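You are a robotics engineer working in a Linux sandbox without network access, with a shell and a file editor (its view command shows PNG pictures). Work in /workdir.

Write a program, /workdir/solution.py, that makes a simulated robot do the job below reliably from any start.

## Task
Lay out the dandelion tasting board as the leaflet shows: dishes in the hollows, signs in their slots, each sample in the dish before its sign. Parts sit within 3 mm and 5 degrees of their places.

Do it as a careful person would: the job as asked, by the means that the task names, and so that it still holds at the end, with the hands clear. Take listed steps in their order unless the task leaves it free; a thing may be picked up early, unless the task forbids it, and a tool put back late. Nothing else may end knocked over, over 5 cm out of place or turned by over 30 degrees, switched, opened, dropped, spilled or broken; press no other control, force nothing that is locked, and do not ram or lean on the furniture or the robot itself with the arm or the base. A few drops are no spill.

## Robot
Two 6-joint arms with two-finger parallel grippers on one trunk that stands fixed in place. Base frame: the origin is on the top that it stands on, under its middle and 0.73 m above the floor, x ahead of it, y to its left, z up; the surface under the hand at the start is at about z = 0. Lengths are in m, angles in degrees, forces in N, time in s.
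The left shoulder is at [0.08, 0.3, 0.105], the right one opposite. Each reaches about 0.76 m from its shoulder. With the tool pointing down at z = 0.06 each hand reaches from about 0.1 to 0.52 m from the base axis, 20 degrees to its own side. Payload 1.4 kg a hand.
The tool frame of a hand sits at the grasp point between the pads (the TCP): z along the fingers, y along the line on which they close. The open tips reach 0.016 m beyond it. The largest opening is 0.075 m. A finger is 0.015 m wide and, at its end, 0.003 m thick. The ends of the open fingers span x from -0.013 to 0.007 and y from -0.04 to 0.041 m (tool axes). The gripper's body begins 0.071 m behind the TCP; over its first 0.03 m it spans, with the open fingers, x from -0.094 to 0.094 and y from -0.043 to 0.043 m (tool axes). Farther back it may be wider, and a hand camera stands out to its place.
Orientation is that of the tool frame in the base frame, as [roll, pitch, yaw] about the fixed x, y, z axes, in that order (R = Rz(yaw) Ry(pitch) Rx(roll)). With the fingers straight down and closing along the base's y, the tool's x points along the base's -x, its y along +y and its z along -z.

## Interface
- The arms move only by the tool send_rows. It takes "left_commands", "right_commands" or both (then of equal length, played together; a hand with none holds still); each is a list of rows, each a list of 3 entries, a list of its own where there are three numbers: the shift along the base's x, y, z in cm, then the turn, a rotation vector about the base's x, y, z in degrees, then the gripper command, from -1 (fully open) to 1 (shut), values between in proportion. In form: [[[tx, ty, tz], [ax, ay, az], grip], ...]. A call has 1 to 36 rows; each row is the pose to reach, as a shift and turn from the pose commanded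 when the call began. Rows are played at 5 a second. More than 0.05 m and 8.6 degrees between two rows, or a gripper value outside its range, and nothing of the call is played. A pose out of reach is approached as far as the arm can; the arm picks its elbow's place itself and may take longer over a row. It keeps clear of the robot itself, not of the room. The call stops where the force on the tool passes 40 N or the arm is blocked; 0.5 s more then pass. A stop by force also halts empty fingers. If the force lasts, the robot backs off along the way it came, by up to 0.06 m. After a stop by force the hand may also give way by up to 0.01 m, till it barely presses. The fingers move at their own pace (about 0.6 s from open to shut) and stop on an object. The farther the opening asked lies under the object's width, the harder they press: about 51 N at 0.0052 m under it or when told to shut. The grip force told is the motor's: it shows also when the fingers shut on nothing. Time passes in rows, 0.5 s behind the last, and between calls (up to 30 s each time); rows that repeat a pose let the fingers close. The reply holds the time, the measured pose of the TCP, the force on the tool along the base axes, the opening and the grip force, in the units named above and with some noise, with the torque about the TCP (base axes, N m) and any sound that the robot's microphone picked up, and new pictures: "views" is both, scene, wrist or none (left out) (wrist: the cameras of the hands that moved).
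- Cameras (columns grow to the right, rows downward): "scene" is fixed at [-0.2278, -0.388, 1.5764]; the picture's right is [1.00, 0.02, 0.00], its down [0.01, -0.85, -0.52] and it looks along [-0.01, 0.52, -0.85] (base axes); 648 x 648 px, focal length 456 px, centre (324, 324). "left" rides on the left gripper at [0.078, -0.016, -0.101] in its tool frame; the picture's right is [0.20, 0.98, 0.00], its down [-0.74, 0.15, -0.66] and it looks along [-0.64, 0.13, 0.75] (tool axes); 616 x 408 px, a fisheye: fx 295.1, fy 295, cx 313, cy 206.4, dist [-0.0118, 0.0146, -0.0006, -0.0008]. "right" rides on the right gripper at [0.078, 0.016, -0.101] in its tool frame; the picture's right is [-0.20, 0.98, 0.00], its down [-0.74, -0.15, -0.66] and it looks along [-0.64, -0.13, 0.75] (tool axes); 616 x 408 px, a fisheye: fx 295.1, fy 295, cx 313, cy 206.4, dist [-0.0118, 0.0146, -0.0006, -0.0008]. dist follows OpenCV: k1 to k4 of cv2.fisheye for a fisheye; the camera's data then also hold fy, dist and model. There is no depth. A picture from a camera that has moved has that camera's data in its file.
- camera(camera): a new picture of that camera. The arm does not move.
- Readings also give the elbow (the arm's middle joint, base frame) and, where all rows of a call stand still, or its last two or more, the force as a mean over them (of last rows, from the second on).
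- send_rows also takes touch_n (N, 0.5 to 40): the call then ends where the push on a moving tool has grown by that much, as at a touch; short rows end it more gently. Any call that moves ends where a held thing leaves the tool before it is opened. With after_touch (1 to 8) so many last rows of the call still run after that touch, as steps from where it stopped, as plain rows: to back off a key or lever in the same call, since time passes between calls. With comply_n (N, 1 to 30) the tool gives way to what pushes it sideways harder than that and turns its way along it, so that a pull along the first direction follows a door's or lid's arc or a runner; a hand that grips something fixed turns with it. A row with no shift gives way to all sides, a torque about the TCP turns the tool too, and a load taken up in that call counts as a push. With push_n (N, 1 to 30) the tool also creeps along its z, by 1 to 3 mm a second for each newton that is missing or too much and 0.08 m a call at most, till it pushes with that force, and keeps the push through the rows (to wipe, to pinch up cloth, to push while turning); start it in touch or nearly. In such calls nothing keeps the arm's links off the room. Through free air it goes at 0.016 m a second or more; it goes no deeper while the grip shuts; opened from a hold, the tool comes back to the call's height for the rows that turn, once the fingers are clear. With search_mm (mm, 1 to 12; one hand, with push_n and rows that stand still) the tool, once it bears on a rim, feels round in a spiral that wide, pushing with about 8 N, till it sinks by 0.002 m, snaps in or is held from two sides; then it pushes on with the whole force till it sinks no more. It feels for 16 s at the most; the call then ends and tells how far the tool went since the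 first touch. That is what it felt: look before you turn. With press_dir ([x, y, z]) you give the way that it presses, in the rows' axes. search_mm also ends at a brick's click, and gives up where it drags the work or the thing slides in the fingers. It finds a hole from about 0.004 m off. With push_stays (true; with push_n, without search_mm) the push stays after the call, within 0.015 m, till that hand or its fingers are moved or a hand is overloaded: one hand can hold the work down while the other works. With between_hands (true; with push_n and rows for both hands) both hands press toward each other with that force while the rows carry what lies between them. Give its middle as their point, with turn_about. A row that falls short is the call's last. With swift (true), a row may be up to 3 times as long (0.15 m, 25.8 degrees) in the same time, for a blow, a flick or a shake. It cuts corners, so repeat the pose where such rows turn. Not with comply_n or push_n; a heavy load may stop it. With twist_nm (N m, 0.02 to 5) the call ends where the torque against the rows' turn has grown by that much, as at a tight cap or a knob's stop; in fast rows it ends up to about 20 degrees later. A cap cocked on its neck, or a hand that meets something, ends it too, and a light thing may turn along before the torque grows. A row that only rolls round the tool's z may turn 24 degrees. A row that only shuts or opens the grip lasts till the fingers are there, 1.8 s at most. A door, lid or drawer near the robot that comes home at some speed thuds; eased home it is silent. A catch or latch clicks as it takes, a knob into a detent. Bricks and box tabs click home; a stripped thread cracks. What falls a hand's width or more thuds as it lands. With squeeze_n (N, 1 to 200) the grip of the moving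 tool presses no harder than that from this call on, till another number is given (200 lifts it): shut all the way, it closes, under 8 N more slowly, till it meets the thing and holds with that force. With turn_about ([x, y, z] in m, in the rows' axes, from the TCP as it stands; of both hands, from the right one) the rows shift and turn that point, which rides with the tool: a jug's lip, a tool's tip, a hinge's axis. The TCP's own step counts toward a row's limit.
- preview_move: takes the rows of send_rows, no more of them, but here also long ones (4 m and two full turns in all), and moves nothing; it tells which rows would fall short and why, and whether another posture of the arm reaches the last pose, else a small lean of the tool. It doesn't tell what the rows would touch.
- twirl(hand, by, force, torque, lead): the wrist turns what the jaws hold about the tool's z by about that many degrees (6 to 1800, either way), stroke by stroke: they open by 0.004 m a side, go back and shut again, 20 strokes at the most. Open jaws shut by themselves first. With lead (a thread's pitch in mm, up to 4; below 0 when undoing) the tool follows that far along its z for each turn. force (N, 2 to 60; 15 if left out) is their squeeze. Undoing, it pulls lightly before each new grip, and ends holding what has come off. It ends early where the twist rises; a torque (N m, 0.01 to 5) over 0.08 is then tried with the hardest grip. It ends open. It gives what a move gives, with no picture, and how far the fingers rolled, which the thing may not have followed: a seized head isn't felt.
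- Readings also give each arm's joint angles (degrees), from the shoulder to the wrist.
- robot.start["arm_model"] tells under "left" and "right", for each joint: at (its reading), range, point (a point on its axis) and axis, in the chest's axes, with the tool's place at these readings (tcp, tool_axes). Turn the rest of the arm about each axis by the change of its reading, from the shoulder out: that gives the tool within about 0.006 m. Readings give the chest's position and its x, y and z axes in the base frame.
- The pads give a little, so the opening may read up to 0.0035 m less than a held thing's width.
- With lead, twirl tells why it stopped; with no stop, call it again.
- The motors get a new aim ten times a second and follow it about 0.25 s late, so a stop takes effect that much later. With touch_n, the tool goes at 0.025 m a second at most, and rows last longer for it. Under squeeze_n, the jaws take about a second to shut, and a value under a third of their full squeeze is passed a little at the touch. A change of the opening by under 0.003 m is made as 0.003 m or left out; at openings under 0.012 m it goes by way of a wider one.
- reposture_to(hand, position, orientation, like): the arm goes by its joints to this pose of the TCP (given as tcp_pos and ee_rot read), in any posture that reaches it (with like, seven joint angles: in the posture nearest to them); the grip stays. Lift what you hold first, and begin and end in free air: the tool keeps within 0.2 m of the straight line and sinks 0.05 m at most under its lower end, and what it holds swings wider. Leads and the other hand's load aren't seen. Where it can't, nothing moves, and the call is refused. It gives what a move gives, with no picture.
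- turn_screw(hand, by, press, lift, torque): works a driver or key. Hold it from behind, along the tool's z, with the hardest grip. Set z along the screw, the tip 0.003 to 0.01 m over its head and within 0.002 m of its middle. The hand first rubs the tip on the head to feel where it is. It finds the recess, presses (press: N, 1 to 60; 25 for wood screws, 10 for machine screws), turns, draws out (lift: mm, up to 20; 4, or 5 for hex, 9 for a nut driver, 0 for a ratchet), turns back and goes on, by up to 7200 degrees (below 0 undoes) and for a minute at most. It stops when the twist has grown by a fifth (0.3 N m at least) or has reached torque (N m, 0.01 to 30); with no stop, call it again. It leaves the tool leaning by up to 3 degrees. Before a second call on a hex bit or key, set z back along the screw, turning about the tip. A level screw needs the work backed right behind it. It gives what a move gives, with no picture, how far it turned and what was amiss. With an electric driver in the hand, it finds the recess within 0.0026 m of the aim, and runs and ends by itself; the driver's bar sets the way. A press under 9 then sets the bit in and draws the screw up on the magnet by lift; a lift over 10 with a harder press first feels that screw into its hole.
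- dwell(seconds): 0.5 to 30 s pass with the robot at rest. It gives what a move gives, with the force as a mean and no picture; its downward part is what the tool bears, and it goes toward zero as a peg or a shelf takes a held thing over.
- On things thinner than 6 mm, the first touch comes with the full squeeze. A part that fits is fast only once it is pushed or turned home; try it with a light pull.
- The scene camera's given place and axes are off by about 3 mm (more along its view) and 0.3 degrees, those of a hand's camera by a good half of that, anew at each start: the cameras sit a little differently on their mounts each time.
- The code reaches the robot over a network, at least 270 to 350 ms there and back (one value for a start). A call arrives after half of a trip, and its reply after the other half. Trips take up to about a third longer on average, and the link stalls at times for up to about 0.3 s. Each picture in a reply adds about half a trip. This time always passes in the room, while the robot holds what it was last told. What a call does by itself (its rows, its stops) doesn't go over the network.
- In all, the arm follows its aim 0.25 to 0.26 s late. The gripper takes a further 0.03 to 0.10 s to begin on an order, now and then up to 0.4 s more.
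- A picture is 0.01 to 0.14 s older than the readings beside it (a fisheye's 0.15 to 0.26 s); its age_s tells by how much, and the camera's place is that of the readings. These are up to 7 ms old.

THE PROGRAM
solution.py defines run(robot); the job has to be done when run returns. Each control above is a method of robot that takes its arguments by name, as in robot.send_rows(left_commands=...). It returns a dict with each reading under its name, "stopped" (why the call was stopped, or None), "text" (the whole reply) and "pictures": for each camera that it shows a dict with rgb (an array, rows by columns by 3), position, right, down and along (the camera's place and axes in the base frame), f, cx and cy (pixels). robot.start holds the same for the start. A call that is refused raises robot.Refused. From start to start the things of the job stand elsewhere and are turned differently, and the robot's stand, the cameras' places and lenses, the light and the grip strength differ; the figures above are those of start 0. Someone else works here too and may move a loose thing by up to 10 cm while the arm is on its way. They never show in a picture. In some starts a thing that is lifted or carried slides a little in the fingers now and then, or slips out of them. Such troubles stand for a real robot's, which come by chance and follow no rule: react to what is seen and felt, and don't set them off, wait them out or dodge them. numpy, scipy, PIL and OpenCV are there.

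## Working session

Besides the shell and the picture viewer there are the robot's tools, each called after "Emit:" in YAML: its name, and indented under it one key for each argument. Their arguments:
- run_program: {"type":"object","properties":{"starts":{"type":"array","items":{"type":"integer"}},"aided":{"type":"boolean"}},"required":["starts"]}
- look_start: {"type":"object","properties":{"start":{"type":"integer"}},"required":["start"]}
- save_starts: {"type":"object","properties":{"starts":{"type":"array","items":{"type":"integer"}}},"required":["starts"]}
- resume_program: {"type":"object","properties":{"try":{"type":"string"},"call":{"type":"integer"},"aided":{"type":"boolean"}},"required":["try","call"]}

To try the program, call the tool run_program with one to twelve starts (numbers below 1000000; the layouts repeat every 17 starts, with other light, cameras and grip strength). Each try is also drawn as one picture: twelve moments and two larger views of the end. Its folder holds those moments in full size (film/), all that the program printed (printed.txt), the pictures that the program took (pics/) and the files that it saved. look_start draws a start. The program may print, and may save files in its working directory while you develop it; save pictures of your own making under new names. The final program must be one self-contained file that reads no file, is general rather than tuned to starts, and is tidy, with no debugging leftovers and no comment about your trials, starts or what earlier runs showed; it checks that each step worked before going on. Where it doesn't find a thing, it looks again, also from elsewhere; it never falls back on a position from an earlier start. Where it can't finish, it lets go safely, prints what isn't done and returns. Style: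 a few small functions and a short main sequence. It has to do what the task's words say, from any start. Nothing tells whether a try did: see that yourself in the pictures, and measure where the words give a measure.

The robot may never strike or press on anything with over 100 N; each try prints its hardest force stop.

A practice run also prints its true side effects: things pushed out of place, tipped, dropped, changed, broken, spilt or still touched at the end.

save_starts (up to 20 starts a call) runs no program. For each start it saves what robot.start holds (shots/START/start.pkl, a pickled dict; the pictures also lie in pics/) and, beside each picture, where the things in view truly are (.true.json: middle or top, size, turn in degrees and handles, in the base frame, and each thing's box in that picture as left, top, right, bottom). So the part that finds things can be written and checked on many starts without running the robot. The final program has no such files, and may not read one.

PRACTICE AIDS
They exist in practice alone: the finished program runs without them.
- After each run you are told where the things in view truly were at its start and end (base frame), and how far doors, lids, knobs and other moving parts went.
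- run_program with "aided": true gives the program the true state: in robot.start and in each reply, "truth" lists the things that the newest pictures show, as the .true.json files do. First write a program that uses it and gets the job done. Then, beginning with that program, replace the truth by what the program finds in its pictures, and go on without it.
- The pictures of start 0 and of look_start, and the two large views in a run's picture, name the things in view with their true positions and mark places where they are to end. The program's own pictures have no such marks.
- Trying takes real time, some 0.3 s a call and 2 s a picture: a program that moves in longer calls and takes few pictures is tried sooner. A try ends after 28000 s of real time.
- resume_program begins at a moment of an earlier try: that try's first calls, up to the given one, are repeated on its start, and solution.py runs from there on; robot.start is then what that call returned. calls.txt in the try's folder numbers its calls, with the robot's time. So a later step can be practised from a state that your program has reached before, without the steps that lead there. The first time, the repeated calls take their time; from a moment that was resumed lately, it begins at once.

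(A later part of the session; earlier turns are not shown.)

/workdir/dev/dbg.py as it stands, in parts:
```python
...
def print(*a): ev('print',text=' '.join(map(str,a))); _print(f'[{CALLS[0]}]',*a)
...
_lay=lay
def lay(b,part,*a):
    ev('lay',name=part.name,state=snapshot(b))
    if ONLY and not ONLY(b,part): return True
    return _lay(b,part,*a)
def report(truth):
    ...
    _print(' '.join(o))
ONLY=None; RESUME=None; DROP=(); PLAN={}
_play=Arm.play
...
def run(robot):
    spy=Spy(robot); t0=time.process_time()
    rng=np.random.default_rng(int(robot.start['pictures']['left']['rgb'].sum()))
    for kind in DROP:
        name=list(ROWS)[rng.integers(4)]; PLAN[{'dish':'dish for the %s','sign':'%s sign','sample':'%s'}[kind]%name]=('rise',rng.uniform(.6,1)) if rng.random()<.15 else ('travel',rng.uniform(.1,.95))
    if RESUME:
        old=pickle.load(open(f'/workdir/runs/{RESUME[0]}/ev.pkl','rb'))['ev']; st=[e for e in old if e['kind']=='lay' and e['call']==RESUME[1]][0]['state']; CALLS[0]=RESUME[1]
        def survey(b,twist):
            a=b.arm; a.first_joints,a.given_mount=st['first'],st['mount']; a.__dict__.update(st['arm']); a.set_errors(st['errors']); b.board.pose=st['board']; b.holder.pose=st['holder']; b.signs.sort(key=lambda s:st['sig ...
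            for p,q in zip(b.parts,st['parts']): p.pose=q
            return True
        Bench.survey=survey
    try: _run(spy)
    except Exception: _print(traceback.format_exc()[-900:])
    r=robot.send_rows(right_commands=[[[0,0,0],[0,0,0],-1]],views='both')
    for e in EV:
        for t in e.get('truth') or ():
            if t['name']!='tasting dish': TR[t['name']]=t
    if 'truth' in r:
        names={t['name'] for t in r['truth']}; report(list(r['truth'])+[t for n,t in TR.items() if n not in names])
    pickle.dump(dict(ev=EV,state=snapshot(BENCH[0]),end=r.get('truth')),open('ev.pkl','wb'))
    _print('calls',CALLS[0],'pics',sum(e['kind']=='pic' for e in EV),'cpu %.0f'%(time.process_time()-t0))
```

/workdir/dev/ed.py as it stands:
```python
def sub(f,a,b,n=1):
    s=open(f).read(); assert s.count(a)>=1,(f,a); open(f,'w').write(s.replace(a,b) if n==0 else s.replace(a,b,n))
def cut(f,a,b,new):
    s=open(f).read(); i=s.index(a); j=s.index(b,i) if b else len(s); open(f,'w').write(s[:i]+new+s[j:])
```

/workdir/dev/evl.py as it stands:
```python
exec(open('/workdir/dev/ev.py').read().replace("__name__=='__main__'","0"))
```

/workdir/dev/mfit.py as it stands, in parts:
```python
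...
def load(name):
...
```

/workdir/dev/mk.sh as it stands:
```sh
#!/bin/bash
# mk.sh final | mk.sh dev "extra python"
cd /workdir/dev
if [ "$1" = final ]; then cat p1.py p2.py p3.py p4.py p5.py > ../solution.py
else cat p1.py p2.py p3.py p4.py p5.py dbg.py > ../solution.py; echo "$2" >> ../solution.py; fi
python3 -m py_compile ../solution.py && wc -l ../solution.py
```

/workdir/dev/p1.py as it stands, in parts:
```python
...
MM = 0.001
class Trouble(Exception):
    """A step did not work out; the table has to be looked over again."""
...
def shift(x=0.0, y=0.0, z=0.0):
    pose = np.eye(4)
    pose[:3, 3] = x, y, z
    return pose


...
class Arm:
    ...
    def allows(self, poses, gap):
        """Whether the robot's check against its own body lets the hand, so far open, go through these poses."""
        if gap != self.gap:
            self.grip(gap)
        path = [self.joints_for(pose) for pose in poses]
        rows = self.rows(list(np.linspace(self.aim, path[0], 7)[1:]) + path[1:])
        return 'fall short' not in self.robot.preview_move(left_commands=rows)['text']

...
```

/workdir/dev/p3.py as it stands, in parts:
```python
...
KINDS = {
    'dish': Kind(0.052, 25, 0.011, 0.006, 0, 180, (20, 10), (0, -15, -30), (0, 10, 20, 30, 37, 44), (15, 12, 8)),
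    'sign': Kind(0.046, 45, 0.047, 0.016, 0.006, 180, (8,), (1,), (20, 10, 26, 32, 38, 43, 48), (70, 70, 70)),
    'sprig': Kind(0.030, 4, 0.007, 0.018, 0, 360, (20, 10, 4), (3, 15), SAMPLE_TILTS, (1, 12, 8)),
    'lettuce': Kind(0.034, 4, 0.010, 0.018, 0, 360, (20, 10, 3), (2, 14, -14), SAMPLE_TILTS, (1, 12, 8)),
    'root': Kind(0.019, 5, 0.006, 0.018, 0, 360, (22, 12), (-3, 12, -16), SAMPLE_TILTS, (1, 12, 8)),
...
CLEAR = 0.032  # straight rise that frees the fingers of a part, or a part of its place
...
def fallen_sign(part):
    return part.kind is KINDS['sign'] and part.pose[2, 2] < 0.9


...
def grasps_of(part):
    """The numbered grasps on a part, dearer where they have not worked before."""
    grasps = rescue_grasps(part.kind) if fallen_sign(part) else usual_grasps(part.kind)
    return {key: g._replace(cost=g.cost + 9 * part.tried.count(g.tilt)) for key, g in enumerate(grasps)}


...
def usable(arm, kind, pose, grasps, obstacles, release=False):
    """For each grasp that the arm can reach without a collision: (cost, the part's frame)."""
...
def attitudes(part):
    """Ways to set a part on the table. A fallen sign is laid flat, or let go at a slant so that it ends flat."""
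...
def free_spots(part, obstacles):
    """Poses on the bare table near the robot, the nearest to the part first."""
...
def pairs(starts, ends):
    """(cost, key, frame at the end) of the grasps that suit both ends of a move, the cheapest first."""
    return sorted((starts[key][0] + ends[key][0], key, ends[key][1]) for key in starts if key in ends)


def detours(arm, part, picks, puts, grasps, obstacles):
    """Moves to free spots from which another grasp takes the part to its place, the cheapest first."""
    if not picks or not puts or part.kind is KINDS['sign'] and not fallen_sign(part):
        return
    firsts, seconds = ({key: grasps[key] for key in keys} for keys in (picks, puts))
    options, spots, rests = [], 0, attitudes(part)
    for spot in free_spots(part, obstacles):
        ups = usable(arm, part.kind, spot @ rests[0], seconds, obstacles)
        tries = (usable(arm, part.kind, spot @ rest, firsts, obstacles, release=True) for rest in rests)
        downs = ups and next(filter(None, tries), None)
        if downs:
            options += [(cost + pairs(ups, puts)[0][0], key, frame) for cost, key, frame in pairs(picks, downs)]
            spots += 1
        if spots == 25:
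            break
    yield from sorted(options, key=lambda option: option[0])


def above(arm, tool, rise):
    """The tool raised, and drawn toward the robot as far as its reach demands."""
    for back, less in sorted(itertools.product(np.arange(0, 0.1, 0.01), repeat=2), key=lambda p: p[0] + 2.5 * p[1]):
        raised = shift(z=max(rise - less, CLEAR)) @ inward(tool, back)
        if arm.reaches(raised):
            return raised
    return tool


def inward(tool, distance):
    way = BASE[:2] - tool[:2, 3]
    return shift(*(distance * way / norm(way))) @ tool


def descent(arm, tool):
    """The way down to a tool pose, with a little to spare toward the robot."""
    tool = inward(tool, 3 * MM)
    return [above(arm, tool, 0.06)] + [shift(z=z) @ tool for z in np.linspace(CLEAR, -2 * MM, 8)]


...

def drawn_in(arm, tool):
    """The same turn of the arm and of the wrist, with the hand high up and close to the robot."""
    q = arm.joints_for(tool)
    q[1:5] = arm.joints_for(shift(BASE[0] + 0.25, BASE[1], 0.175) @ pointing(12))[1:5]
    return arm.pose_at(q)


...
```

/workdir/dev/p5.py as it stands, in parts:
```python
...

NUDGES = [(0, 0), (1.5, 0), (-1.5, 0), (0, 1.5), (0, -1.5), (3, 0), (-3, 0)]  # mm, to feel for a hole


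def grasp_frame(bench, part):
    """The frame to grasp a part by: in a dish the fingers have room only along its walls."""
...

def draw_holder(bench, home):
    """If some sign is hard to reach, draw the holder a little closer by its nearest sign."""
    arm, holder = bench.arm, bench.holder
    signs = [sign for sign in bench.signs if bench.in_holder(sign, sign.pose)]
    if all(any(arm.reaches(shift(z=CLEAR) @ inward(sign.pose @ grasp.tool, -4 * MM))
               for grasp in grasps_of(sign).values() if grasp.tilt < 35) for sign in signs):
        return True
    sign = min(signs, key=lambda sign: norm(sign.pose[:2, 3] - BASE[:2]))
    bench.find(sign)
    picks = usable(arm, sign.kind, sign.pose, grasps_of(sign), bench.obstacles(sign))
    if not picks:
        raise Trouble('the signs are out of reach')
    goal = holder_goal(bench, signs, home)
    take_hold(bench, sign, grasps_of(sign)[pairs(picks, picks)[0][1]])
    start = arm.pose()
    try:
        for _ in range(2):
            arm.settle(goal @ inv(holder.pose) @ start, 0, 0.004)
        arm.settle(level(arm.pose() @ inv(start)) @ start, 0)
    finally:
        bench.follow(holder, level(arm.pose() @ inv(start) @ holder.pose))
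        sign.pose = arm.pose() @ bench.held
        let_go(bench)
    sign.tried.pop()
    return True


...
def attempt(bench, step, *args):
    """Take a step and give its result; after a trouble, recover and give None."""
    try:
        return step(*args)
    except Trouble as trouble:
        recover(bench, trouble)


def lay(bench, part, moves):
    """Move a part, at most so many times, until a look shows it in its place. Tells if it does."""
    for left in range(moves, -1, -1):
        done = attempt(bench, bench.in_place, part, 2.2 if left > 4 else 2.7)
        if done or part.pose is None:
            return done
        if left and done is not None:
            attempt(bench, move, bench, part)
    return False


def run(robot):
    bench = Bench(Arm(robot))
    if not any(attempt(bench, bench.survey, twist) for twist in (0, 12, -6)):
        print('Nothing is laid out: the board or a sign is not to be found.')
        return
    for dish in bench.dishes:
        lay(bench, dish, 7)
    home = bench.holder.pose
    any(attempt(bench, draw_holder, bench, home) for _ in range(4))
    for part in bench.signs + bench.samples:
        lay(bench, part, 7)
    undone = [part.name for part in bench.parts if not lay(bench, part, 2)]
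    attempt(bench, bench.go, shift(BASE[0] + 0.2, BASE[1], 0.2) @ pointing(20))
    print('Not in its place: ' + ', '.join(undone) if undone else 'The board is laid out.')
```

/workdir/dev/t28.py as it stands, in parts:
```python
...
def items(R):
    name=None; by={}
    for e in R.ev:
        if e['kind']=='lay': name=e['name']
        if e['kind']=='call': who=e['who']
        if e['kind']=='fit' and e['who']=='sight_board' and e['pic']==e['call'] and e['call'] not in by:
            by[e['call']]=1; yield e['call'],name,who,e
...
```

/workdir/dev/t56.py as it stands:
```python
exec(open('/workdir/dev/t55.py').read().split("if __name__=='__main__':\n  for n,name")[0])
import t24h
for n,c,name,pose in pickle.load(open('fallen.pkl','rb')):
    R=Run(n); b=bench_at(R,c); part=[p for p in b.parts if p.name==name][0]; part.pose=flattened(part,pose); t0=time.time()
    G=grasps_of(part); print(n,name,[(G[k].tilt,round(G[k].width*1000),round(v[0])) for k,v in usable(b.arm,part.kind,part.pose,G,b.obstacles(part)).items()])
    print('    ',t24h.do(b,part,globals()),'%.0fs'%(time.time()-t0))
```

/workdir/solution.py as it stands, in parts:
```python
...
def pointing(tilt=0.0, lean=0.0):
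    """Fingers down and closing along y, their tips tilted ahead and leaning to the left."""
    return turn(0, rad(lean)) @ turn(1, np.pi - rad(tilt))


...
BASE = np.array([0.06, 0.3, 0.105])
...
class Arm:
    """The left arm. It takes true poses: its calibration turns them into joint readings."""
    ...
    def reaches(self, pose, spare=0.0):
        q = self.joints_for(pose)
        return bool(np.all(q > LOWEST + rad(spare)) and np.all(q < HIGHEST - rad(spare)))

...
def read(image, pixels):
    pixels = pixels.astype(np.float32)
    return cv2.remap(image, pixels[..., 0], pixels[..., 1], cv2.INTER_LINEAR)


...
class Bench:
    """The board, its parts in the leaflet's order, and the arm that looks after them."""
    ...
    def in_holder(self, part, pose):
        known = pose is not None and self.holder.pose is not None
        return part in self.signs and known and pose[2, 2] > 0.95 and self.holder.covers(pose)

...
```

```bash
cd /workdir/dev; python3 - <<'E'
import pickle
for n in (149,139,143,136):
    ev=pickle.load(open(f'/workdir/runs/021_start{n}/ev.pkl','rb'))['ev']
    print(n,[(e['call'],e.get('name') or e['text'][:40]) for e in ev if e['kind'] in('lay','print') and e['call']>150])
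E
./mk.sh dev "RESUME=('021_start149',214); ONLY=lambda b,p: p.name=='lettuce sign'"; ls /workdir/runs | tail -30
```

```text
149 [(154, 'root sign'), (173, 'lettuce sign'), (186, 'Trying again: INJECTED drop of lettuce s'), (214, 'Trying again: the lettuce sign is not to'), (216, 'bloom sign'), (236, 'sprig sign'), (259, 'sprig'), (300, 'lettuce'), (324, 'root'), (337, 'Trying again: INJECTED drop of root'), (348, 'Trying again: the root is no longer wher'), (356, 'Trying again: the root is no longer wher'), (377, 'Trying again: the root has shifted in th'), (404, 'Trying again: the place of the root is n'), (434, 'Trying again: the root is no longer wher'), (442, 'Trying again: the root is no longer wher'), (445, 'bloom'), (465, 'dish for the root'), (466, 'dish for the bloom'), (467, 'dish for the sprig'), (468, 'dish for the lettuce'), (469, 'root sign'), (470, 'bloom sign'), (471, 'sprig sign'), (472, 'lettuce sign'), (496, 'Trying again: the lettuce sign is not to'), (498, 'sprig'), (499, 'lettuce'), (500, 'root'), (506, 'Trying again: the root is no longer wher'), (516, 'Trying again: the root is no longer wher'), (519, 'bloom'), (521, 'Not in its place: lettuce sign, root')]
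139 [(166, 'bloom sign'), (179, 'Trying again: INJECTED drop of bloom sig'), (208, 'Trying again: the bloom sign is not to b'), (210, 'sprig sign'), (230, 'sprig'), (251, 'lettuce'), (264, 'Trying again: INJECTED drop of lettuce'), (334, 'Trying again: the lettuce is not to be s'), (336, 'root'), (357, 'bloom'), (377, 'dish for the root'), (378, 'dish for the bloom'), (379, 'dish for the sprig'), (380, 'dish for the lettuce'), (381, 'root sign'), (382, 'bloom sign'), (406, 'Trying again: the bloom sign is not to b'), (408, 'sprig sign'), (409, 'lettuce sign'), (410, 'sprig'), (411, 'lettuce'), (438, 'Trying again: the lettuce is not to be s'), (440, 'root'), (441, 'bloom'), (443, 'Not in its place: bloom sign, lettuce')]
143 [(152, 'lettuce sign'), (172, 'bloom sign'), (193, 'sprig sign'), (207, 'Trying again: INJECTED drop of sprig sig'), (235, 'Trying again: the sprig sign is not to b'), (237, 'sprig'), (256, 'lettuce'), (277, 'root'), (290, 'Trying again: INJECTED drop of root'), (312, 'bloom'), (332, 'dish for the root'), (333, 'dish for the bloom'), (334, 'dish for the sprig'), (335, 'dish for the lettuce'), (336, 'root sign'), (337, 'bloom sign'), (338, 'sprig sign'), (362, 'Trying again: the sprig sign is not to b'), (364, 'lettuce sign'), (365, 'sprig'), (366, 'lettuce'), (367, 'root'), (368, 'bloom'), (370, 'Not in its place: sprig sign')]
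136 [(171, 'lettuce sign'), (191, 'root sign'), (211, 'bloom sign'), (232, 'sprig sign'), (245, 'Trying again: INJECTED drop of sprig sig'), (273, 'Trying again: the sprig sign is not to b'), (275, 'sprig'), (315, 'lettuce'), (334, 'root'), (347, 'Trying again: INJECTED drop of root'), (368, 'bloom'), (387, 'dish for the root'), (388, 'dish for the bloom'), (389, 'dish for the sprig'), (390, 'dish for the lettuce'), (391, 'root sign'), (392, 'bloom sign'), (393, 'sprig sign'), (417, 'Trying again: the sprig sign is not to b'), (419, 'lettuce sign'), (420, 'sprig'), (421, 'lettuce'), (422, 'root'), (423, 'bloom'), (425, 'Not in its place: sprig sign')]
1486 ../solution.py
019_start106
019_start107
019_start108
019_start109
019_start110
019_start111
019_start112
019_start114
019_start118
020_start120
020_start121
020_start122
020_start124
020_start125
020_start126
020_start129
020_start130
020_start131
020_start132
020_start134
021_start136
021_start138
021_start139
021_start142
021_start143
021_start149
021_start152
dead
x19_start104
x19_start113
```

```bash
cd /workdir/dev; ./mk.sh dev "RESUME=('021_start149',445); ONLY=lambda b,p: p.name in ('lettuce sign','root')"
```

```text
1486 ../solution.py
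```

Emit:
resume_program:
  try: "021_start149"
  call: 445
  aided: true

```text
start 149: the program ran to its end; ended at 2759 s after 224 calls; force stops 0; side effects: none; picture: runs/022_start149/film.png
truly, at the start (base frame, m): tasting board middle [0.426, 0.321, 0.013], turned -90.0 degrees; tasting dish middle [0.197, 0.527, 0.011], turned -116.0 degrees; lettuce sign middle [0.384, 0.041, 0.038], turned -102.0 degrees; lettuce heart middle [0.237, 0.032, 0.014], turned -8.0 degrees; tasting dish middle [0.266, 0.626, 0.011], turned -84.0 degrees; leaf sign middle [0.452, 0.088, 0.038], turned -102.0 degrees; dandelion leaf sprig middle [0.303, 0.455, 0.01], turned -93.0 degrees; tasting dish middle [0.431, 0.551, 0.011], turned -78.0 degrees; flower sign middle [0.439, 0.029, 0.038], turned -102.0 degrees; dandelion bloom middle [0.227, 0.197, 0.009], turned -99.0 degrees; tasting dish middle [0.521, 0.633, 0.011], turned -86.0 degrees; root sign middle [0.397, 0.1, 0.038], turned -102.0 degrees; root stick middle [0.288, 0.221, 0.01], turned 73.0 degrees; mill hopper middle [0.452, -0.255, 0.023], turned -90.0 degrees; grounds drawer middle [0.298, -0.246, 0.024], turned -86.0 degrees; spindle cap middle [0.377, -0.135, 0.009], turned -90.0 degrees
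truly, at the end (base frame, m): tasting board middle [0.426, 0.321, 0.013], turned -90.0 degrees; tasting dish middle [0.408, 0.281, 0.031], turned -90.0 degrees; lettuce sign middle [0.215, 0.129, 0.003], turned -98.0 degrees; lettuce heart middle [0.407, 0.441, 0.038], turned 0.0 degrees; tasting dish middle [0.406, 0.202, 0.031], turned -90.0 degrees; leaf sign middle [0.488, 0.36, 0.042], turned -92.0 degrees; dandelion leaf sprig middle [0.407, 0.361, 0.034], turned 1.0 degrees; tasting dish middle [0.408, 0.361, 0.031], turned -90.0 degrees; flower sign middle [0.488, 0.28, 0.042], turned -90.0 degrees; dandelion bloom middle [0.224, 0.199, 0.009], turned -100.0 degrees; tasting dish middle [0.408, 0.441, 0.031], turned -91.0 degrees; root sign middle [0.488, 0.2, 0.042], turned -91.0 degrees; root stick middle [0.407, 0.202, 0.034], turned 0.0 degrees; mill hopper middle [0.452, -0.255, 0.023], turned -90.0 degrees; grounds drawer middle [0.298, -0.246, 0.024], turned -86.0 degrees; spindle cap middle [0.377, -0.135, 0.009], turned -90.0 degrees
[668] Not in its place: lettuce sign
dis(-2.0,1.0,z20,0d,t0) dis(-0.0,0.0,z20,0d,t0) dis(-0.0,-0.0,z20,0d,t0) dis(-0.0,0.0,z20,-1d,t0) letS-- rooS(0.4,-1.0,z10,-1d,t0) bloS(0.4,-1.0,z10,0d,t0) sprS(0.4,-1.0,z10,-2d,t0) blo-- roo(-1.0,1.0,z24,0d,t0) spr(-1.0,-0.0,z24,1d,t0) let(-1.0,0.0,z24,0d,t0)
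calls 668 pics 122 cpu 23
```

```bash
cd /workdir/dev; python3 lg.py 022_start149 445 540 | cut -c1-190
```

```text
445 LAY dish for the root LAY dish for the bloom LAY dish for the sprig LAY dish for the lettuce LAY root sign LAY lettuce sign
446 sweep/go op75.0
447 sweep/go op75.0
448 sweep/go op75.0
449 sweep/go op75.0
450 sweep/go op75.0
451 sweep/go op75.0
452 sweep/go op75.0
453 sweep/go op75.0
454 sweep/go op75.0
455 sweep/go op75.0
456 sweep/go op75.0
457 sweep/go op75.0
458 find/go op75.0
459 find/go op75.0 <0.98 e[ 0 -1 -4] y-13 t90/87>
460 allows/grip op60.1
461 plan/allows
462 plan/allows
463 plan/allows
464 take_hold/go op60.1 <1.00 e[0 1 2] y-3 t90/89>
465 move/take_hold op60.1 miss[ 0.  0.3 -1.3] z52 <0.98 e[0 0 2] y-10 t90/89>
466 move/take_hold op60.1 miss[0.1 0.8 1.4] z20 <0.92 e[2 0 1] y-3 t90/89>
467 move/take_hold op59.9 F4 miss[-0.6 0.9 1.8] z19 <0.95 e[2 0 1] y2 t90/89>
468 move/take_hold op59.9 F4 miss[-1.5 -0.  1.8] z19 <0.98 e[1 0 1] y-4 t90/89>
469 take_hold/grip op44.8 g41
470 take_hold/look op44.8 g40
471 carry_to/rise op44.8 g40
472 carry_to/rise op44.8 g40
473 carry_to/go op44.8 g40 <1.00 e[1 1 2] y24 t90/89>
474 move/carry_to op44.8 g40 miss[ 0.3 -0.9 -1.2] z45 <1.00 e[1 0 1] y63 t91/90>
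475 move/carry_to op44.8 g41 miss[0.7 0.6 1.8] z19
476 let_go/grip op51.0
477 let_go/rise op50.8
478 let_go/rise op50.8
479 find/go op74.8 <0.98 e[ 0 -1 -5] y59 t90/89>
480 allows/grip op59.8
481 plan/allows
482 plan/allows
483 plan/allows
484 take_hold/go op59.8 <1.00 e[1 1 2] y-7 t90/89>
485 move/take_hold op59.8 miss[ 0.9 -0.1 0.6] z51 <1.00 e[1 1 2] y-13 t90/89>
486 move/take_hold op59.8 miss[-1.1 -0.1 1.5] z20 <0.98 e[1 0 2] y-15 t90/89>
487 move/take_hold op59.6 F5 miss[-0.  1.6 1.5] z20 <1.00 e[2 1 1] y1 t90/89>
488 move/take_hold op59.6 F7 miss[-0.8 0.6 1.7] z19 <0.95 e[2 1 1] y-5 t90/89>
489 take_hold/grip op44.9 g40 F5
490 take_hold/look op44.9 g40 F5
491 carry_to/rise op44.9 g40
492 carry_to/rise op44.9 g41
493 carry_to/go op44.9 g40 <1.00 e[1 2 2] y-4 t90/89>
494 move/carry_to op44.9 g40 miss[-0.8 0.9 -2.7] z45 <0.98 e[0 0 2] y34 t91/90>
495 move/carry_to op44.9 g40 miss[ 1.8 -1.3 2. ] z19
496 let_go/grip op51.0
497 let_go/rise op51.0
498 let_go/rise op51.0
499 find/go op74.9 <0.97 e[-2 -1 -5] y78 t90/89>
500 allows/grip op59.9
501 plan/allows
502 plan/allows
503 plan/allows
504 take_hold/go op59.9 <1.00 e[0 1 2] y3 t90/89>
505 move/take_hold op59.9 miss[ 0.5 -0.1 1.7] z52 <0.99 e[0 1 2] y-20 t90/89>
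506 move/take_hold op59.8 miss[ 1.2 -1.1 1.9] z19 <0.94 e[1 0 2] y7 t90/89>
507 take_hold/grip op44.8 g40
508 take_hold/look op44.8 g40
509 carry_to/rise op44.8 g40
510 carry_to/rise op44.8 g40
511 carry_to/go op44.8 g40 <0.96 e[1 1 2] y-6 t90/89>
512 move/carry_to op44.8 g40 miss[-0.9 0.1 -1.4] z45 <0.91 e[1 0 1] y-22 t90/90>
513 move/carry_to op44.8 g40 miss[1.5 0.2 1.8] z19
514 let_go/grip op50.8
515 let_go/rise op50.8
516 let_go/rise op50.8
517 find/go op74.8 <0.98 e[-1 -1 -4] y-53 t90/89>
518 allows/grip op60.1
519 plan/allows
520 plan/allows
521 plan/allows
522 take_hold/go op60.1 <0.99 e[0 1 2] y3 t90/89>
523 move/take_hold op60.1 miss[-0.5 1.2 -1.1] z51 <1.00 e[0 0 2] y-5 t90/89>
524 move/take_hold op60.1 miss[ 1.7 -0.1 1.6] z20 <0.95 e[ 1 -1 2] y-3 t90/89>
525 take_hold/grip op44.9 g40
526 take_hold/look op44.9 g40
527 carry_to/rise op44.9 g40
528 carry_to/rise op44.9 g40
529 carry_to/go op44.9 g40 <1.00 e[1 1 1] y-126 t91/90>
530 move/carry_to op44.9 g40 miss[-0.3 -1.4 -0.5] z46 <0.99 e[0 0 2] y61 t91/90>
531 move/carry_to op44.9 g40 miss[ 0.8 -0.6 2.4] z19
532 let_go/grip op50.8
533 let_go/rise op51.0
534 let_go/rise op51.0
535 find/go op74.9 <0.99 e[-1 -1 -5] y49 t90/89>
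536 allows/grip op59.9
537 plan/allows
538 plan/allows
539 plan/allows
540 take_hold/go op59.9 <0.99 e[0 1 2] y-8 t90/89>
```

```bash
cd /workdir/dev; python3 - <<'E'
import pickle
ev=pickle.load(open('/workdir/runs/022_start149/ev.pkl','rb'))['ev']
for e in ev:
    if e['kind']=='call' and e['call'] in (461,462,463,481,482,483): print(e['call'],e['reply']['text'][:700],'\n')
print([(e['call'],e.get('name') or e['text'][:40]) for e in ev if e['kind'] in('lay','print')])
E
ls -la /workdir/runs/022_start149 | head
```

```text
461 left hand would fall short: row 7, 8, 9, 10, 11, 12, 13, 14 (row 7: the arm would meet the robot's body; short by 0.024 m and 0.0 degrees; another posture of the arm reaches the last pose) 

462 every row is in reach 

463 every row is in reach 

481 left hand would fall short: row 7, 8, 9, 10, 11, 12, 13, 14 (row 7: the arm would meet the robot's body; short by 0.025 m and 0.0 degrees; another posture of the arm reaches the last pose) 

482 every row is in reach 

483 every row is in reach 

[(445, 'dish for the root'), (445, 'dish for the bloom'), (445, 'dish for the sprig'), (445, 'dish for the lettuce'), (445, 'root sign'), (445, 'lettuce sign'), (591, 'bloom sign'), (591, 'sprig sign'), (591, 'sprig'), (591, 'lettuce'), (591, 'root'), (626, 'bloom'), (626, 'dish for the root'), (626, 'dish for the bloom'), (626, 'dish for the sprig'), (626, 'dish for the lettuce'), (626, 'root sign'), (626, 'bloom sign'), (626, 'sprig sign'), (626, 'lettuce sign'), (666, 'sprig'), (666, 'lettuce'), (666, 'root'), (667, 'bloom'), (668, 'Not in its place: lettuce sign')]
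total 2100
drwxr-xr-x  4 agent agent    4096 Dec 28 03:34 .
drwxr-xr-x 86 agent agent    4096 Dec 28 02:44 ..
-rw-r--r--  1 agent agent   15321 Jan  1  1970 calls.txt
-rw-r--r--  1 agent agent  841024 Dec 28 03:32 ev.pkl
drwxr-xr-x  2 agent agent    4096 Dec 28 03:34 film
-rw-r--r--  1 agent agent 1185221 Jan  1  1970 film.png
drwxr-xr-x  2 agent agent   12288 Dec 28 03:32 pics
-rw-r--r--  1 agent agent     324 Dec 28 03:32 printed.txt
-rw-r--r--  1 agent agent   73372 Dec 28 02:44 solution.py
```

```bash
cd /workdir/dev; cat > /tmp/e.py <<'E'
from ed import *
cut('p3.py','def detours','def above','''def stopovers(arm, part, picks, puts, grasps, obstacles):
    """For free spots, the nearest first: the cost, the ways to set the part down and the way to take it on."""
    firsts, seconds = ({key: grasps[key] for key in keys} for keys in (picks, puts))
    rests = attitudes(part)
    for spot in free_spots(part, obstacles):
        ups = usable(arm, part.kind, spot @ rests[0], seconds, obstacles)
        tries = (usable(arm, part.kind, spot @ rest, firsts, obstacles, release=True) for rest in rests if ups)
        downs = pairs(picks, next(filter(None, tries), {}))
        if downs:
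            cost, key, frame = pairs(puts, ups)[0]
            yield downs[0][0] + cost, downs, (grasps[key], frame)


def detours(arm, part, picks, puts, grasps, obstacles):
    """Moves to free spots from which another grasp takes the part to its place, near and cheap ones first."""
    if picks and puts and (part.kind is not KINDS['sign'] or fallen_sign(part)):
        spots = stopovers(arm, part, picks, puts, grasps, obstacles)
        for _ in range(5):
            for _, downs, onward in sorted(itertools.islice(spots, 25), key=lambda spot: spot[0]):
                if picks and allowed(arm, *onward):
                    yield from downs[:4]


''')
cut('p3.py','def descent','def drawn_in','''def allowed(arm, grasp, frame):
    """Whether the robot lets the hand come down to a grasp, with a little to spare toward its own body."""
    tool = inward(frame @ grasp.tool, 3 * MM)
    way = [above(arm, tool, 0.06)] + [shift(z=z) @ tool for z in np.linspace(CLEAR, -2 * MM, 8)]
    return arm.allows(way, grasp.gap)


def plan(arm, part, start, goal, obstacles):
    """A grasp, the part's frame at the start, and where to take it: to the goal, or to a spot to regrasp it."""
    grasps = grasps_of(part)
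    picks = usable(arm, part.kind, start, grasps, obstacles)
    puts = usable(arm, part.kind, goal, {key: g for key, g in grasps.items() if g.square}, obstacles, release=True)
    for _, key, target in itertools.chain(pairs(picks, puts), detours(arm, part, picks, puts, grasps, obstacles)):
        if key in picks and not allowed(arm, grasps[key], picks[key][1]):
            del picks[key]
        if key in picks and allowed(arm, grasps[key], target):
            return grasps[key], picks[key][1], target
    raise Trouble(f'no grasp takes the {part.name} to its place')


''')
E
PYTHONPATH=. python3 /tmp/e.py; time python3 t24.py; python3 t56.py; cat t46.py
```

```text
0 d0c0 d0c0 d10c10 d20c30 l20c0 r20c0 b32c12 s20c0 s-8c8 l0c0 r0c0 b0c0 1s
1 d0c0 d0c0 d0c0 d30c35>(0.38,0.55,38) d0c0 r20c0 l20c0 s20c0 b20c0 s-0c0>(0.25,0.35,95) s0c0 l0c0 r0c0 b0c0 6s
2 d0c0 d0c0 d0c0 d0c0 DRAW roo26c6 l20c0 r20c0 b32c12 s26c6 s0c0 l0c0 r0c0 b0c0 2s
3 d0c0 d0c0 d10c10 d20c25 r20c0 l20c0 b20c0 s20c0 s0c4 l0c0 r0c0 b0c0 1s
4 d0c0 d0c0 d20c20 d37c37>(0.30,0.63,54) d0c0 r20c0 l20c0 s20c0 b20c0 s0c0 l0c0 r0c0 b0c0 3s
5 d0c0 d0c0 d0c5 d0L12c36>(0.32,0.62,50) d0c0 l20c0 r20c0 b20c0 s20c0 s8c8>(0.17,0.43,130) s0c0 l0c0 r0c0 b0c0 5s
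6 d0c0 d0c0 d10c10 d20c20 r20c0 l20c0 s20c0 b20c0 s0c0 l0c4 r0c0 b0c0 2s
7 d0c0 d0c0 d0c5 d20c20 l20c0 r20c0 b26c6 s20c0 s0c0 l0c0 r-0c0>(0.22,0.18,44) r0c0 b0c0 4s
8 d0c0 d0c0 d0c0 d0c0 DRAW roo26c6 r20c0 l26c6 s32c12 b38c18 s-35c35>(0.17,0.17,-90) s0c0 l0c0 r-0c0>(0.20,0.08,43) r0c0 b0c0 5s
9 d0c0 d0c0 d10c10 d20c20 DRAW roo20c0 l20c0 r20c0 b26c6 s20c0 s-0c0>(0.23,0.41,-68) s0c0 r0c0 b0c0 3s
10 d0c0 d0c0 d10c10 d30c35>(0.32,0.62,50) d0c0 r20c0 l20c0 s20c0 b20c0 s0c0 l0c0 r0c0 b0c0 3s
11 d0c0 d10c10 d20c20 d44c44>(0.32,0.62,50) d0c0 l20c0 r20c0 b26c6 s20c0 s-0c0>(0.23,0.45,121) s0c0 l0c0 r0c0 b0c0 5s
12 d0c0 d0c0 d0c0 d10c10 DRAW roo48c28 r26c6 l38c18 b48c28 s38c18 s0c0 l0c0 r-0c0>(0.20,0.16,35) r0c0 b0c0 4s
13 d0c0 d0c0 d10c10 d30c35>(0.36,0.57,42) d0c0 l20c0 r20c0 b20c0 s20c0 s-0c0>(0.27,0.45,115) s0c0 l0c0 r0c0 b0c0 5s
14 d0c0 d0c5 d0c0 d20c30 l20c0 r20c0 b20c0 s20c0 s-8c12 r0c0 b0c0 1s
15 d0c0 d0c0 d20c20 d37c42>(0.32,0.62,50) d0c0 l20c0 r20c0 s20c0 b26c6 s0c0 l0c0 r0c0 b0c0 3s
16 d0c0 d0c0 d10c15 d30c30>(0.36,0.57,42) d0c0 r20c0 l20c0 b20c0 s20c0 s0c0 r0c0 b0c0 3s
021_start149 lettuce sign [(-115, 46, 29), (-100, 46, 29), (-85, 46, 29), (-70, 46, 27), (-55, 46, 26), (-40, 46, 35), (50, 46, 33), (65, 46, 34)]
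     ['50'] 0s
021_start136 sprig sign []
     ['FAIL'] 0s
021_start139 bloom sign [(-130, 6, 40), (-115, 6, 14), (-100, 6, 18), (95, 6, 54)]
     ['-115>(0.24,0.15,-148)', '50'] 1s
021_start139 bloom sign [(-100, 6, 13), (-85, 6, 13), (-70, 6, 13)]
     ['-100>(0.30,0.15,-157)', '50'] 0s
021_start143 sprig sign [(-70, 6, 57), (110, 6, 54)]
     ['110>(0.23,0.45,128)', '50'] 1s
# sample checks: estimate against truth, relative to the dish
exec(open("/workdir/dev/t33.py").read().split("\nif __name__")[0])
res=collections.defaultdict(list)
for n in sorted(sum((glob.glob(f'/workdir/runs/{r}*') for r in sys.argv[1:]),[])):
    if not os.path.exists(n+'/ev.pkl'): continue
    R=Run(os.path.basename(n)); who={e['call']:e['who'] for e in R.ev if e['kind']=='call'}; name=None; last=None; row=[]
    for e in R.ev:
        if e['kind']=='lay': name=e['name']
        if e['kind']=='fit' and name in SAMPLES and e['shape']==name and e['who']=='refit': last=e
        if e['kind']=='fit' and name in SAMPLES and e['who'] in('sight_place','sight') and e['shape']=='dish' and 'find' in who[e['call']] and last['pic']==e['pic']:
            a=trel(R,e['call'],name,last['pose'])
            if not a or norm(a[0][:2])>8: continue
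            l=(inv(e['pose'])@last['pose'])[:2,3]*1000; seat=None
            res[name].append([*(l-a[0][:2]),*a[0][:2]]); row.append('%s(%.1f %.1f|%.0f %.0f s%.2f)'%(name[:3],*l,*a[0][:2],e['support']))
    print(n[-3:],*row)
for k,v in res.items(): v=np.array(v); print(k,len(v),v.mean(0),v.std(0))
real	0m55.290s
user	0m55.389s
sys	0m0.068s
```

```bash
cd /workdir/dev; cat > /tmp/e.py <<'E'
from ed import *
sub('p5.py','''def draw_holder(bench, home):
    """If some sign is hard to reach, draw the holder a little closer by its nearest sign."""
    arm, holder = bench.arm, bench.holder
    signs = [sign for sign in bench.signs if bench.in_holder(sign, sign.pose)]
    if all(any(arm.reaches(shift(z=CLEAR) @ inward(sign.pose @ grasp.tool, -4 * MM))
               for grasp in grasps_of(sign).values() if grasp.tilt < 35) for sign in signs):
        return True
''','''def within_reach(arm, sign):
    return any(arm.reaches(shift(z=CLEAR) @ inward(sign.pose @ grasp.tool, -4 * MM))
               for grasp in grasps_of(sign).values() if grasp.tilt < 35)


def draw_holder(bench, home):
    """If some sign is hard to reach, draw the holder a little closer by its nearest sign."""
    arm, holder = bench.arm, bench.holder
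    signs = [sign for sign in bench.signs if bench.in_holder(sign, sign.pose)]
    if all(within_reach(arm, sign) for sign in signs):
        return True
''')
cut('p5.py','def lay(bench','def run(','''def lay(bench, part, moves=7):
    """Move a part, at most so many times, until a look shows it in its place. Tells if it does."""
    for left in range(moves, -1, -1):
        done = attempt(bench, bench.in_place, part, AIMED_AT if left > 4 else ACCEPTED)
        if done or part.pose is None:
            return done
        if left and done is not None:
            attempt(bench, move, bench, part)
    return False


def lay_out(bench):
    """Lay the dishes, the signs and the samples, then look at each once more. Gives those not in place."""
    for dish in bench.dishes:
        lay(bench, dish)
    home = bench.holder.pose
    for _ in range(4):
        if attempt(bench, draw_holder, bench, home):
            break
    for part in bench.signs + bench.samples:
        lay(bench, part)
    return [part for part in bench.parts if not lay(bench, part, moves=2)]


''')
s=open('p5.py').read(); s=s[:s.index('def run(')]+'''def run(robot):
    bench = Bench(Arm(robot))
    if not any(attempt(bench, bench.survey, twist) for twist in (0, 12, -6)):
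        print('Nothing is laid out: the board or a sign is not to be found.')
        return
    undone = lay_out(bench)
    attempt(bench, bench.go, PARKED)
    print('Not in its place: ' + ', '.join(part.name for part in undone) if undone else 'The board is laid out.')
'''; open('p5.py','w').write(s)
sub('p5.py','''to feel for a hole
''','''to feel for a hole
AIMED_AT, ACCEPTED = 2.2, 2.7  # mm that a sample may seem off its place: at first, and after some moves
PARKED = shift(BASE[0] + 0.2, BASE[1], 0.2) @ pointing(20)
''')
E
PYTHONPATH=. python3 /tmp/e.py; ./mk.sh final; awk 'length>120{print FILENAME": "FNR": "length}' ../solution.py; python3 - <<'E'
import ast,re,collections
src=open('/workdir/solution.py').read(); t=ast.parse(src)
names=[n.name for n in ast.walk(t) if isinstance(n,(ast.FunctionDef,ast.ClassDef))]+[x.id for n in t.body if isinstance(n,ast.Assign) for g in n.targets for x in ast.walk(g) if isinstance(x,ast.Name)]+[a.asname or a.name for n in t.body if isinstance(n,(ast.Import,ast.ImportFrom)) for a in n.names]+[n.attr for n in ast.walk(t) if isinstance(n,ast.Attribute) and isinstance(n.ctx,ast.Store)]
print([n for n in set(names) if len(re.findall(r'\b'+n+r'\b',src))<2])
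print(sorted(((n.end_lineno-n.lineno+1,n.name) for n in ast.walk(t) if isinstance(n,ast.FunctionDef)),reverse=True)[:12])
E
python3 t46.py 020 021 | cut -c1-260
```

```text
1418 ../solution.py
['run']
[(37, 'carry_to'), (31, 'take_hold'), (28, 'fit'), (25, 'search'), (24, 'find_edges'), (24, 'draw_holder'), (21, 'play'), (21, 'find'), (20, 'sight_place'), (20, 'sight_load'), (20, 'in_place'), (20, 'adjust')]
120 spr(-1.7 -0.2|-2 0 s1.00) let(-0.2 -0.7|-0 -1 s0.99) roo(-0.0 0.1|0 0 s1.00) blo(0.9 1.5|1 2 s1.00) spr(-1.3 0.1|-2 0 s1.00) let(-0.4 -0.9|-0 -1 s1.00) roo(0.1 0.3|0 0 s1.00) blo(0.8 1.6|1 2 s0.99)
121 spr(-0.4 -0.6|-1 -0 s1.00) let(-0.1 -0.2|0 -1 s1.00) roo(1.0 -0.3|0 -0 s1.00) blo(0.9 0.3|1 0 s1.00) spr(-0.4 -0.7|-1 -0 s1.00) let(-0.0 -0.2|0 -1 s1.00) roo(0.7 -0.2|0 -0 s1.00) blo(0.5 0.4|1 0 s1.00)
122 spr(-1.2 -1.4|0 -2 s1.00) let(-0.1 -1.1|0 -1 s1.00) roo(0.9 -0.2|1 -1 s1.00) blo(-1.5 -0.9|-1 -0 s1.00) spr(-1.8 -1.7|0 -2 s1.00) let(-0.2 -1.1|0 -1 s1.00) roo(0.3 -0.4|1 -1 s1.00) blo(-1.2 -0.9|-1 -0 s1.00)
124 spr(-1.1 -0.7|-1 -0 s0.98) let(-2.5 -2.4|-1 -0 s1.00) roo(0.7 0.0|0 -0 s1.00) blo(-0.7 -0.9|0 -1 s1.00) spr(-1.2 -0.7|-1 -0 s1.00) let(-2.2 -0.9|-1 -0 s0.99) roo(1.2 0.0|0 -0 s1.00) blo(-0.9 -1.5|0 -1 s1.00)
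125 spr(-1.1 -0.2|0 0 s0.98) let(-1.9 -1.4|-1 -0 s0.97) roo(0.6 -0.9|0 -1 s1.00) blo(-0.5 -1.1|0 -1 s1.00) spr(-0.7 -0.4|0 0 s0.99) let(-2.6 -1.7|-1 -0 s0.98) roo(0.3 -0.8|0 -1 s1.00) blo(-1.0 -0.8|0 -1 s1.00)
126 spr(0.3 -0.9|1 -0 s1.00) let(-1.0 -1.0|-0 -1 s0.96) roo(0.8 -0.4|0 0 s1.00) blo(0.5 0.2|2 1 s1.00) spr(0.4 -0.9|1 -0 s1.00) let(-1.2 -1.2|-0 -1 s0.96) roo(0.9 -0.4|0 0 s1.00) blo(1.4 0.0|2 1 s1.00)
129 spr(0.3 -1.0|1 -1 s0.98) let(-0.8 -0.6|0 -1 s1.00) roo(-0.2 -0.3|-1 -1 s1.00) blo(-0.2 -1.1|0 -1 s1.00) spr(0.6 -1.0|1 -1 s1.00) let(-1.2 -0.8|0 -1 s1.00) roo(-0.0 -0.3|-1 -1 s1.00) blo(-0.2 -1.1|0 -1 s1.00)
130 spr(-1.7 -1.1|-1 -0 s0.98) let(0.4 -0.9|2 0 s0.97) roo(0.2 0.5|0 0 s1.00) blo(-0.1 -0.2|1 -1 s1.00) spr(-1.9 -1.1|-1 -0 s1.00) let(0.4 -1.1|2 0 s1.00) roo(0.6 0.4|0 0 s1.00) blo(0.4 -1.3|1 -1 s1.00)
131 spr(0.8 -0.6|0 -1 s1.00) let(-0.5 -0.8|0 0 s1.00) roo(0.6 0.2|-0 0 s1.00) blo(-0.7 0.7|-0 0 s1.00) spr(0.7 -0.6|0 -1 s1.00) let(-1.0 -0.9|0 0 s1.00) roo(0.0 0.2|-0 0 s1.00) blo(-1.0 0.5|-0 0 s1.00)
132 spr(-4.2 -0.7|-4 0 s1.00) spr(-3.7 -0.7|-4 0 s1.00) spr(-3.9 -0.5|-4 0 s1.00) spr(-3.6 -0.8|-4 0 s1.00) let(-0.6 -0.9|1 0 s0.98) roo(1.7 -0.8|1 -1 s1.00) blo(0.6 -1.1|1 -1 s1.00) spr(-3.4 -0.5|-4 0 s1.00) spr(-2.2 -1.8|-2 -2 s1.00) let(-0.8 -0.9|1 0 s0.98)
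134 spr(-2.0 -0.9|-2 -1 s0.99) let(-0.3 0.4|0 1 s1.00) roo(0.9 -1.2|1 -1 s1.00) blo(-0.2 0.3|1 -1 s1.00) spr(-2.2 -0.6|-2 -1 s1.00) let(-0.5 0.3|0 1 s1.00) roo(1.6 -1.2|1 -1 s1.00) blo(1.0 -0.9|1 -1 s1.00)
136 spr(0.5 0.9|1 1 s1.00) let(-0.9 -0.7|0 0 s1.00) roo(0.6 0.2|0 0 s1.00) blo(0.3 0.3|0 1 s1.00) spr(1.1 0.8|1 1 s1.00) let(-1.0 -0.7|0 0 s1.00) roo(0.2 0.2|0 0 s1.00) blo(0.6 0.1|0 1 s1.00)
138 spr(-2.1 -2.6|-3 -3 s1.00) spr(1.1 -0.8|0 -1 s0.99) let(-1.7 -1.0|-1 -1 s1.00) roo(0.5 -0.6|0 -1 s1.00) blo(-0.7 0.2|-0 1 s1.00) spr(0.8 -0.7|0 -1 s1.00) let(-1.7 -1.2|-1 -1 s1.00) roo(-0.1 -0.5|0 -1 s1.00) blo(-0.8 0.6|-0 1 s1.00)
139 spr(-0.1 0.0|1 0 s0.99) let(-1.8 -0.3|-2 1 s1.00) roo(0.6 0.7|0 0 s1.00) blo(-1.2 -2.7|0 -3 s1.00) spr(-0.4 -0.3|1 0 s1.00) roo(0.3 0.8|0 0 s1.00) blo(-1.5 -2.3|0 -3 s1.00)
142 spr(0.1 -0.7|1 0 s1.00) let(0.1 -0.4|1 -1 s1.00) roo(-0.4 -0.8|-1 -1 s1.00) blo(0.7 -0.7|1 -1 s1.00) spr(0.1 -0.7|1 0 s1.00) let(0.3 -0.4|1 -1 s1.00) roo(-0.7 -0.7|-1 -1 s1.00) blo(1.5 -0.9|1 -1 s1.00)
143 spr(-0.1 -0.6|1 -1 s0.96) let(0.6 0.0|1 -0 s0.96) roo(-0.3 0.5|-1 1 s1.00) blo(0.3 -0.5|1 -0 s1.00) spr(0.5 -0.7|1 -1 s0.98) let(0.4 -0.3|1 -0 s0.98) roo(-0.0 0.5|-1 1 s0.98) blo(0.2 -0.7|1 -0 s1.00)
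149 spr(-1.9 -0.1|-1 0 s1.00) let(-2.1 -0.8|-1 0 s0.97) blo(0.6 -0.4|1 0 s1.00) spr(-2.0 -0.1|-1 0 s1.00) let(-2.4 -1.0|-1 0 s0.95) blo(0.2 0.0|1 0 s1.00)
152 spr(-0.1 -0.8|1 -1 s1.00) let(-2.2 -1.5|-1 -1 s0.95) roo(-0.2 0.3|0 -0 s1.00) blo(-1.9 -0.7|-2 -0 s1.00) spr(-0.4 -0.9|1 -1 s1.00) let(-2.1 -1.6|-1 -1 s0.96) roo(0.0 0.2|0 -0 s1.00) blo(-1.9 -0.8|-2 -0 s1.00)
sprig 41 [-0.32 -0.22 -0.64 -0.46] [0.75 0.47 1.68 0.79]
lettuce 35 [-0.87 -0.45 -0.05 -0.38] [0.52 0.69 0.9  0.62]
root 34 [ 0.41  0.18  0.02 -0.36] [0.42 0.37 0.58 0.6 ]
bloom 36 [-0.56 -0.16  0.43 -0.29] [0.51 0.53 0.89 1.08]
```

```bash
cd /workdir/dev; sed -i 's/^    if RESUME:$/    DROPPED.update(PLAN); _print(PLAN and list(PLAN))\n    if RESUME:/; s/^ONLY=None; RESUME=None; DROP=(); PLAN={}/ONLY=None; RESUME=None; DROP=(); PLAN={}; DROPPED=set()/; s/^def lay(b,part,\*a):/def lay(b,part,*a,**k):/; s/return _lay(b,part,\*a)/return _lay(b,part,*a,**k)/' dbg.py; ./mk.sh dev "DROP=('sign','sign','sample'); ONLY=lambda b,p: p not in b.samples or p.name in DROPPED"; mkdir -p old23; cp p?.py dbg.py old23/; free -m
```

```text
1505 ../solution.py
               total        used        free      shared  buff/cache   available
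Mem:            3984         371        3473          13         380        3612
Swap:              0           0           0
```

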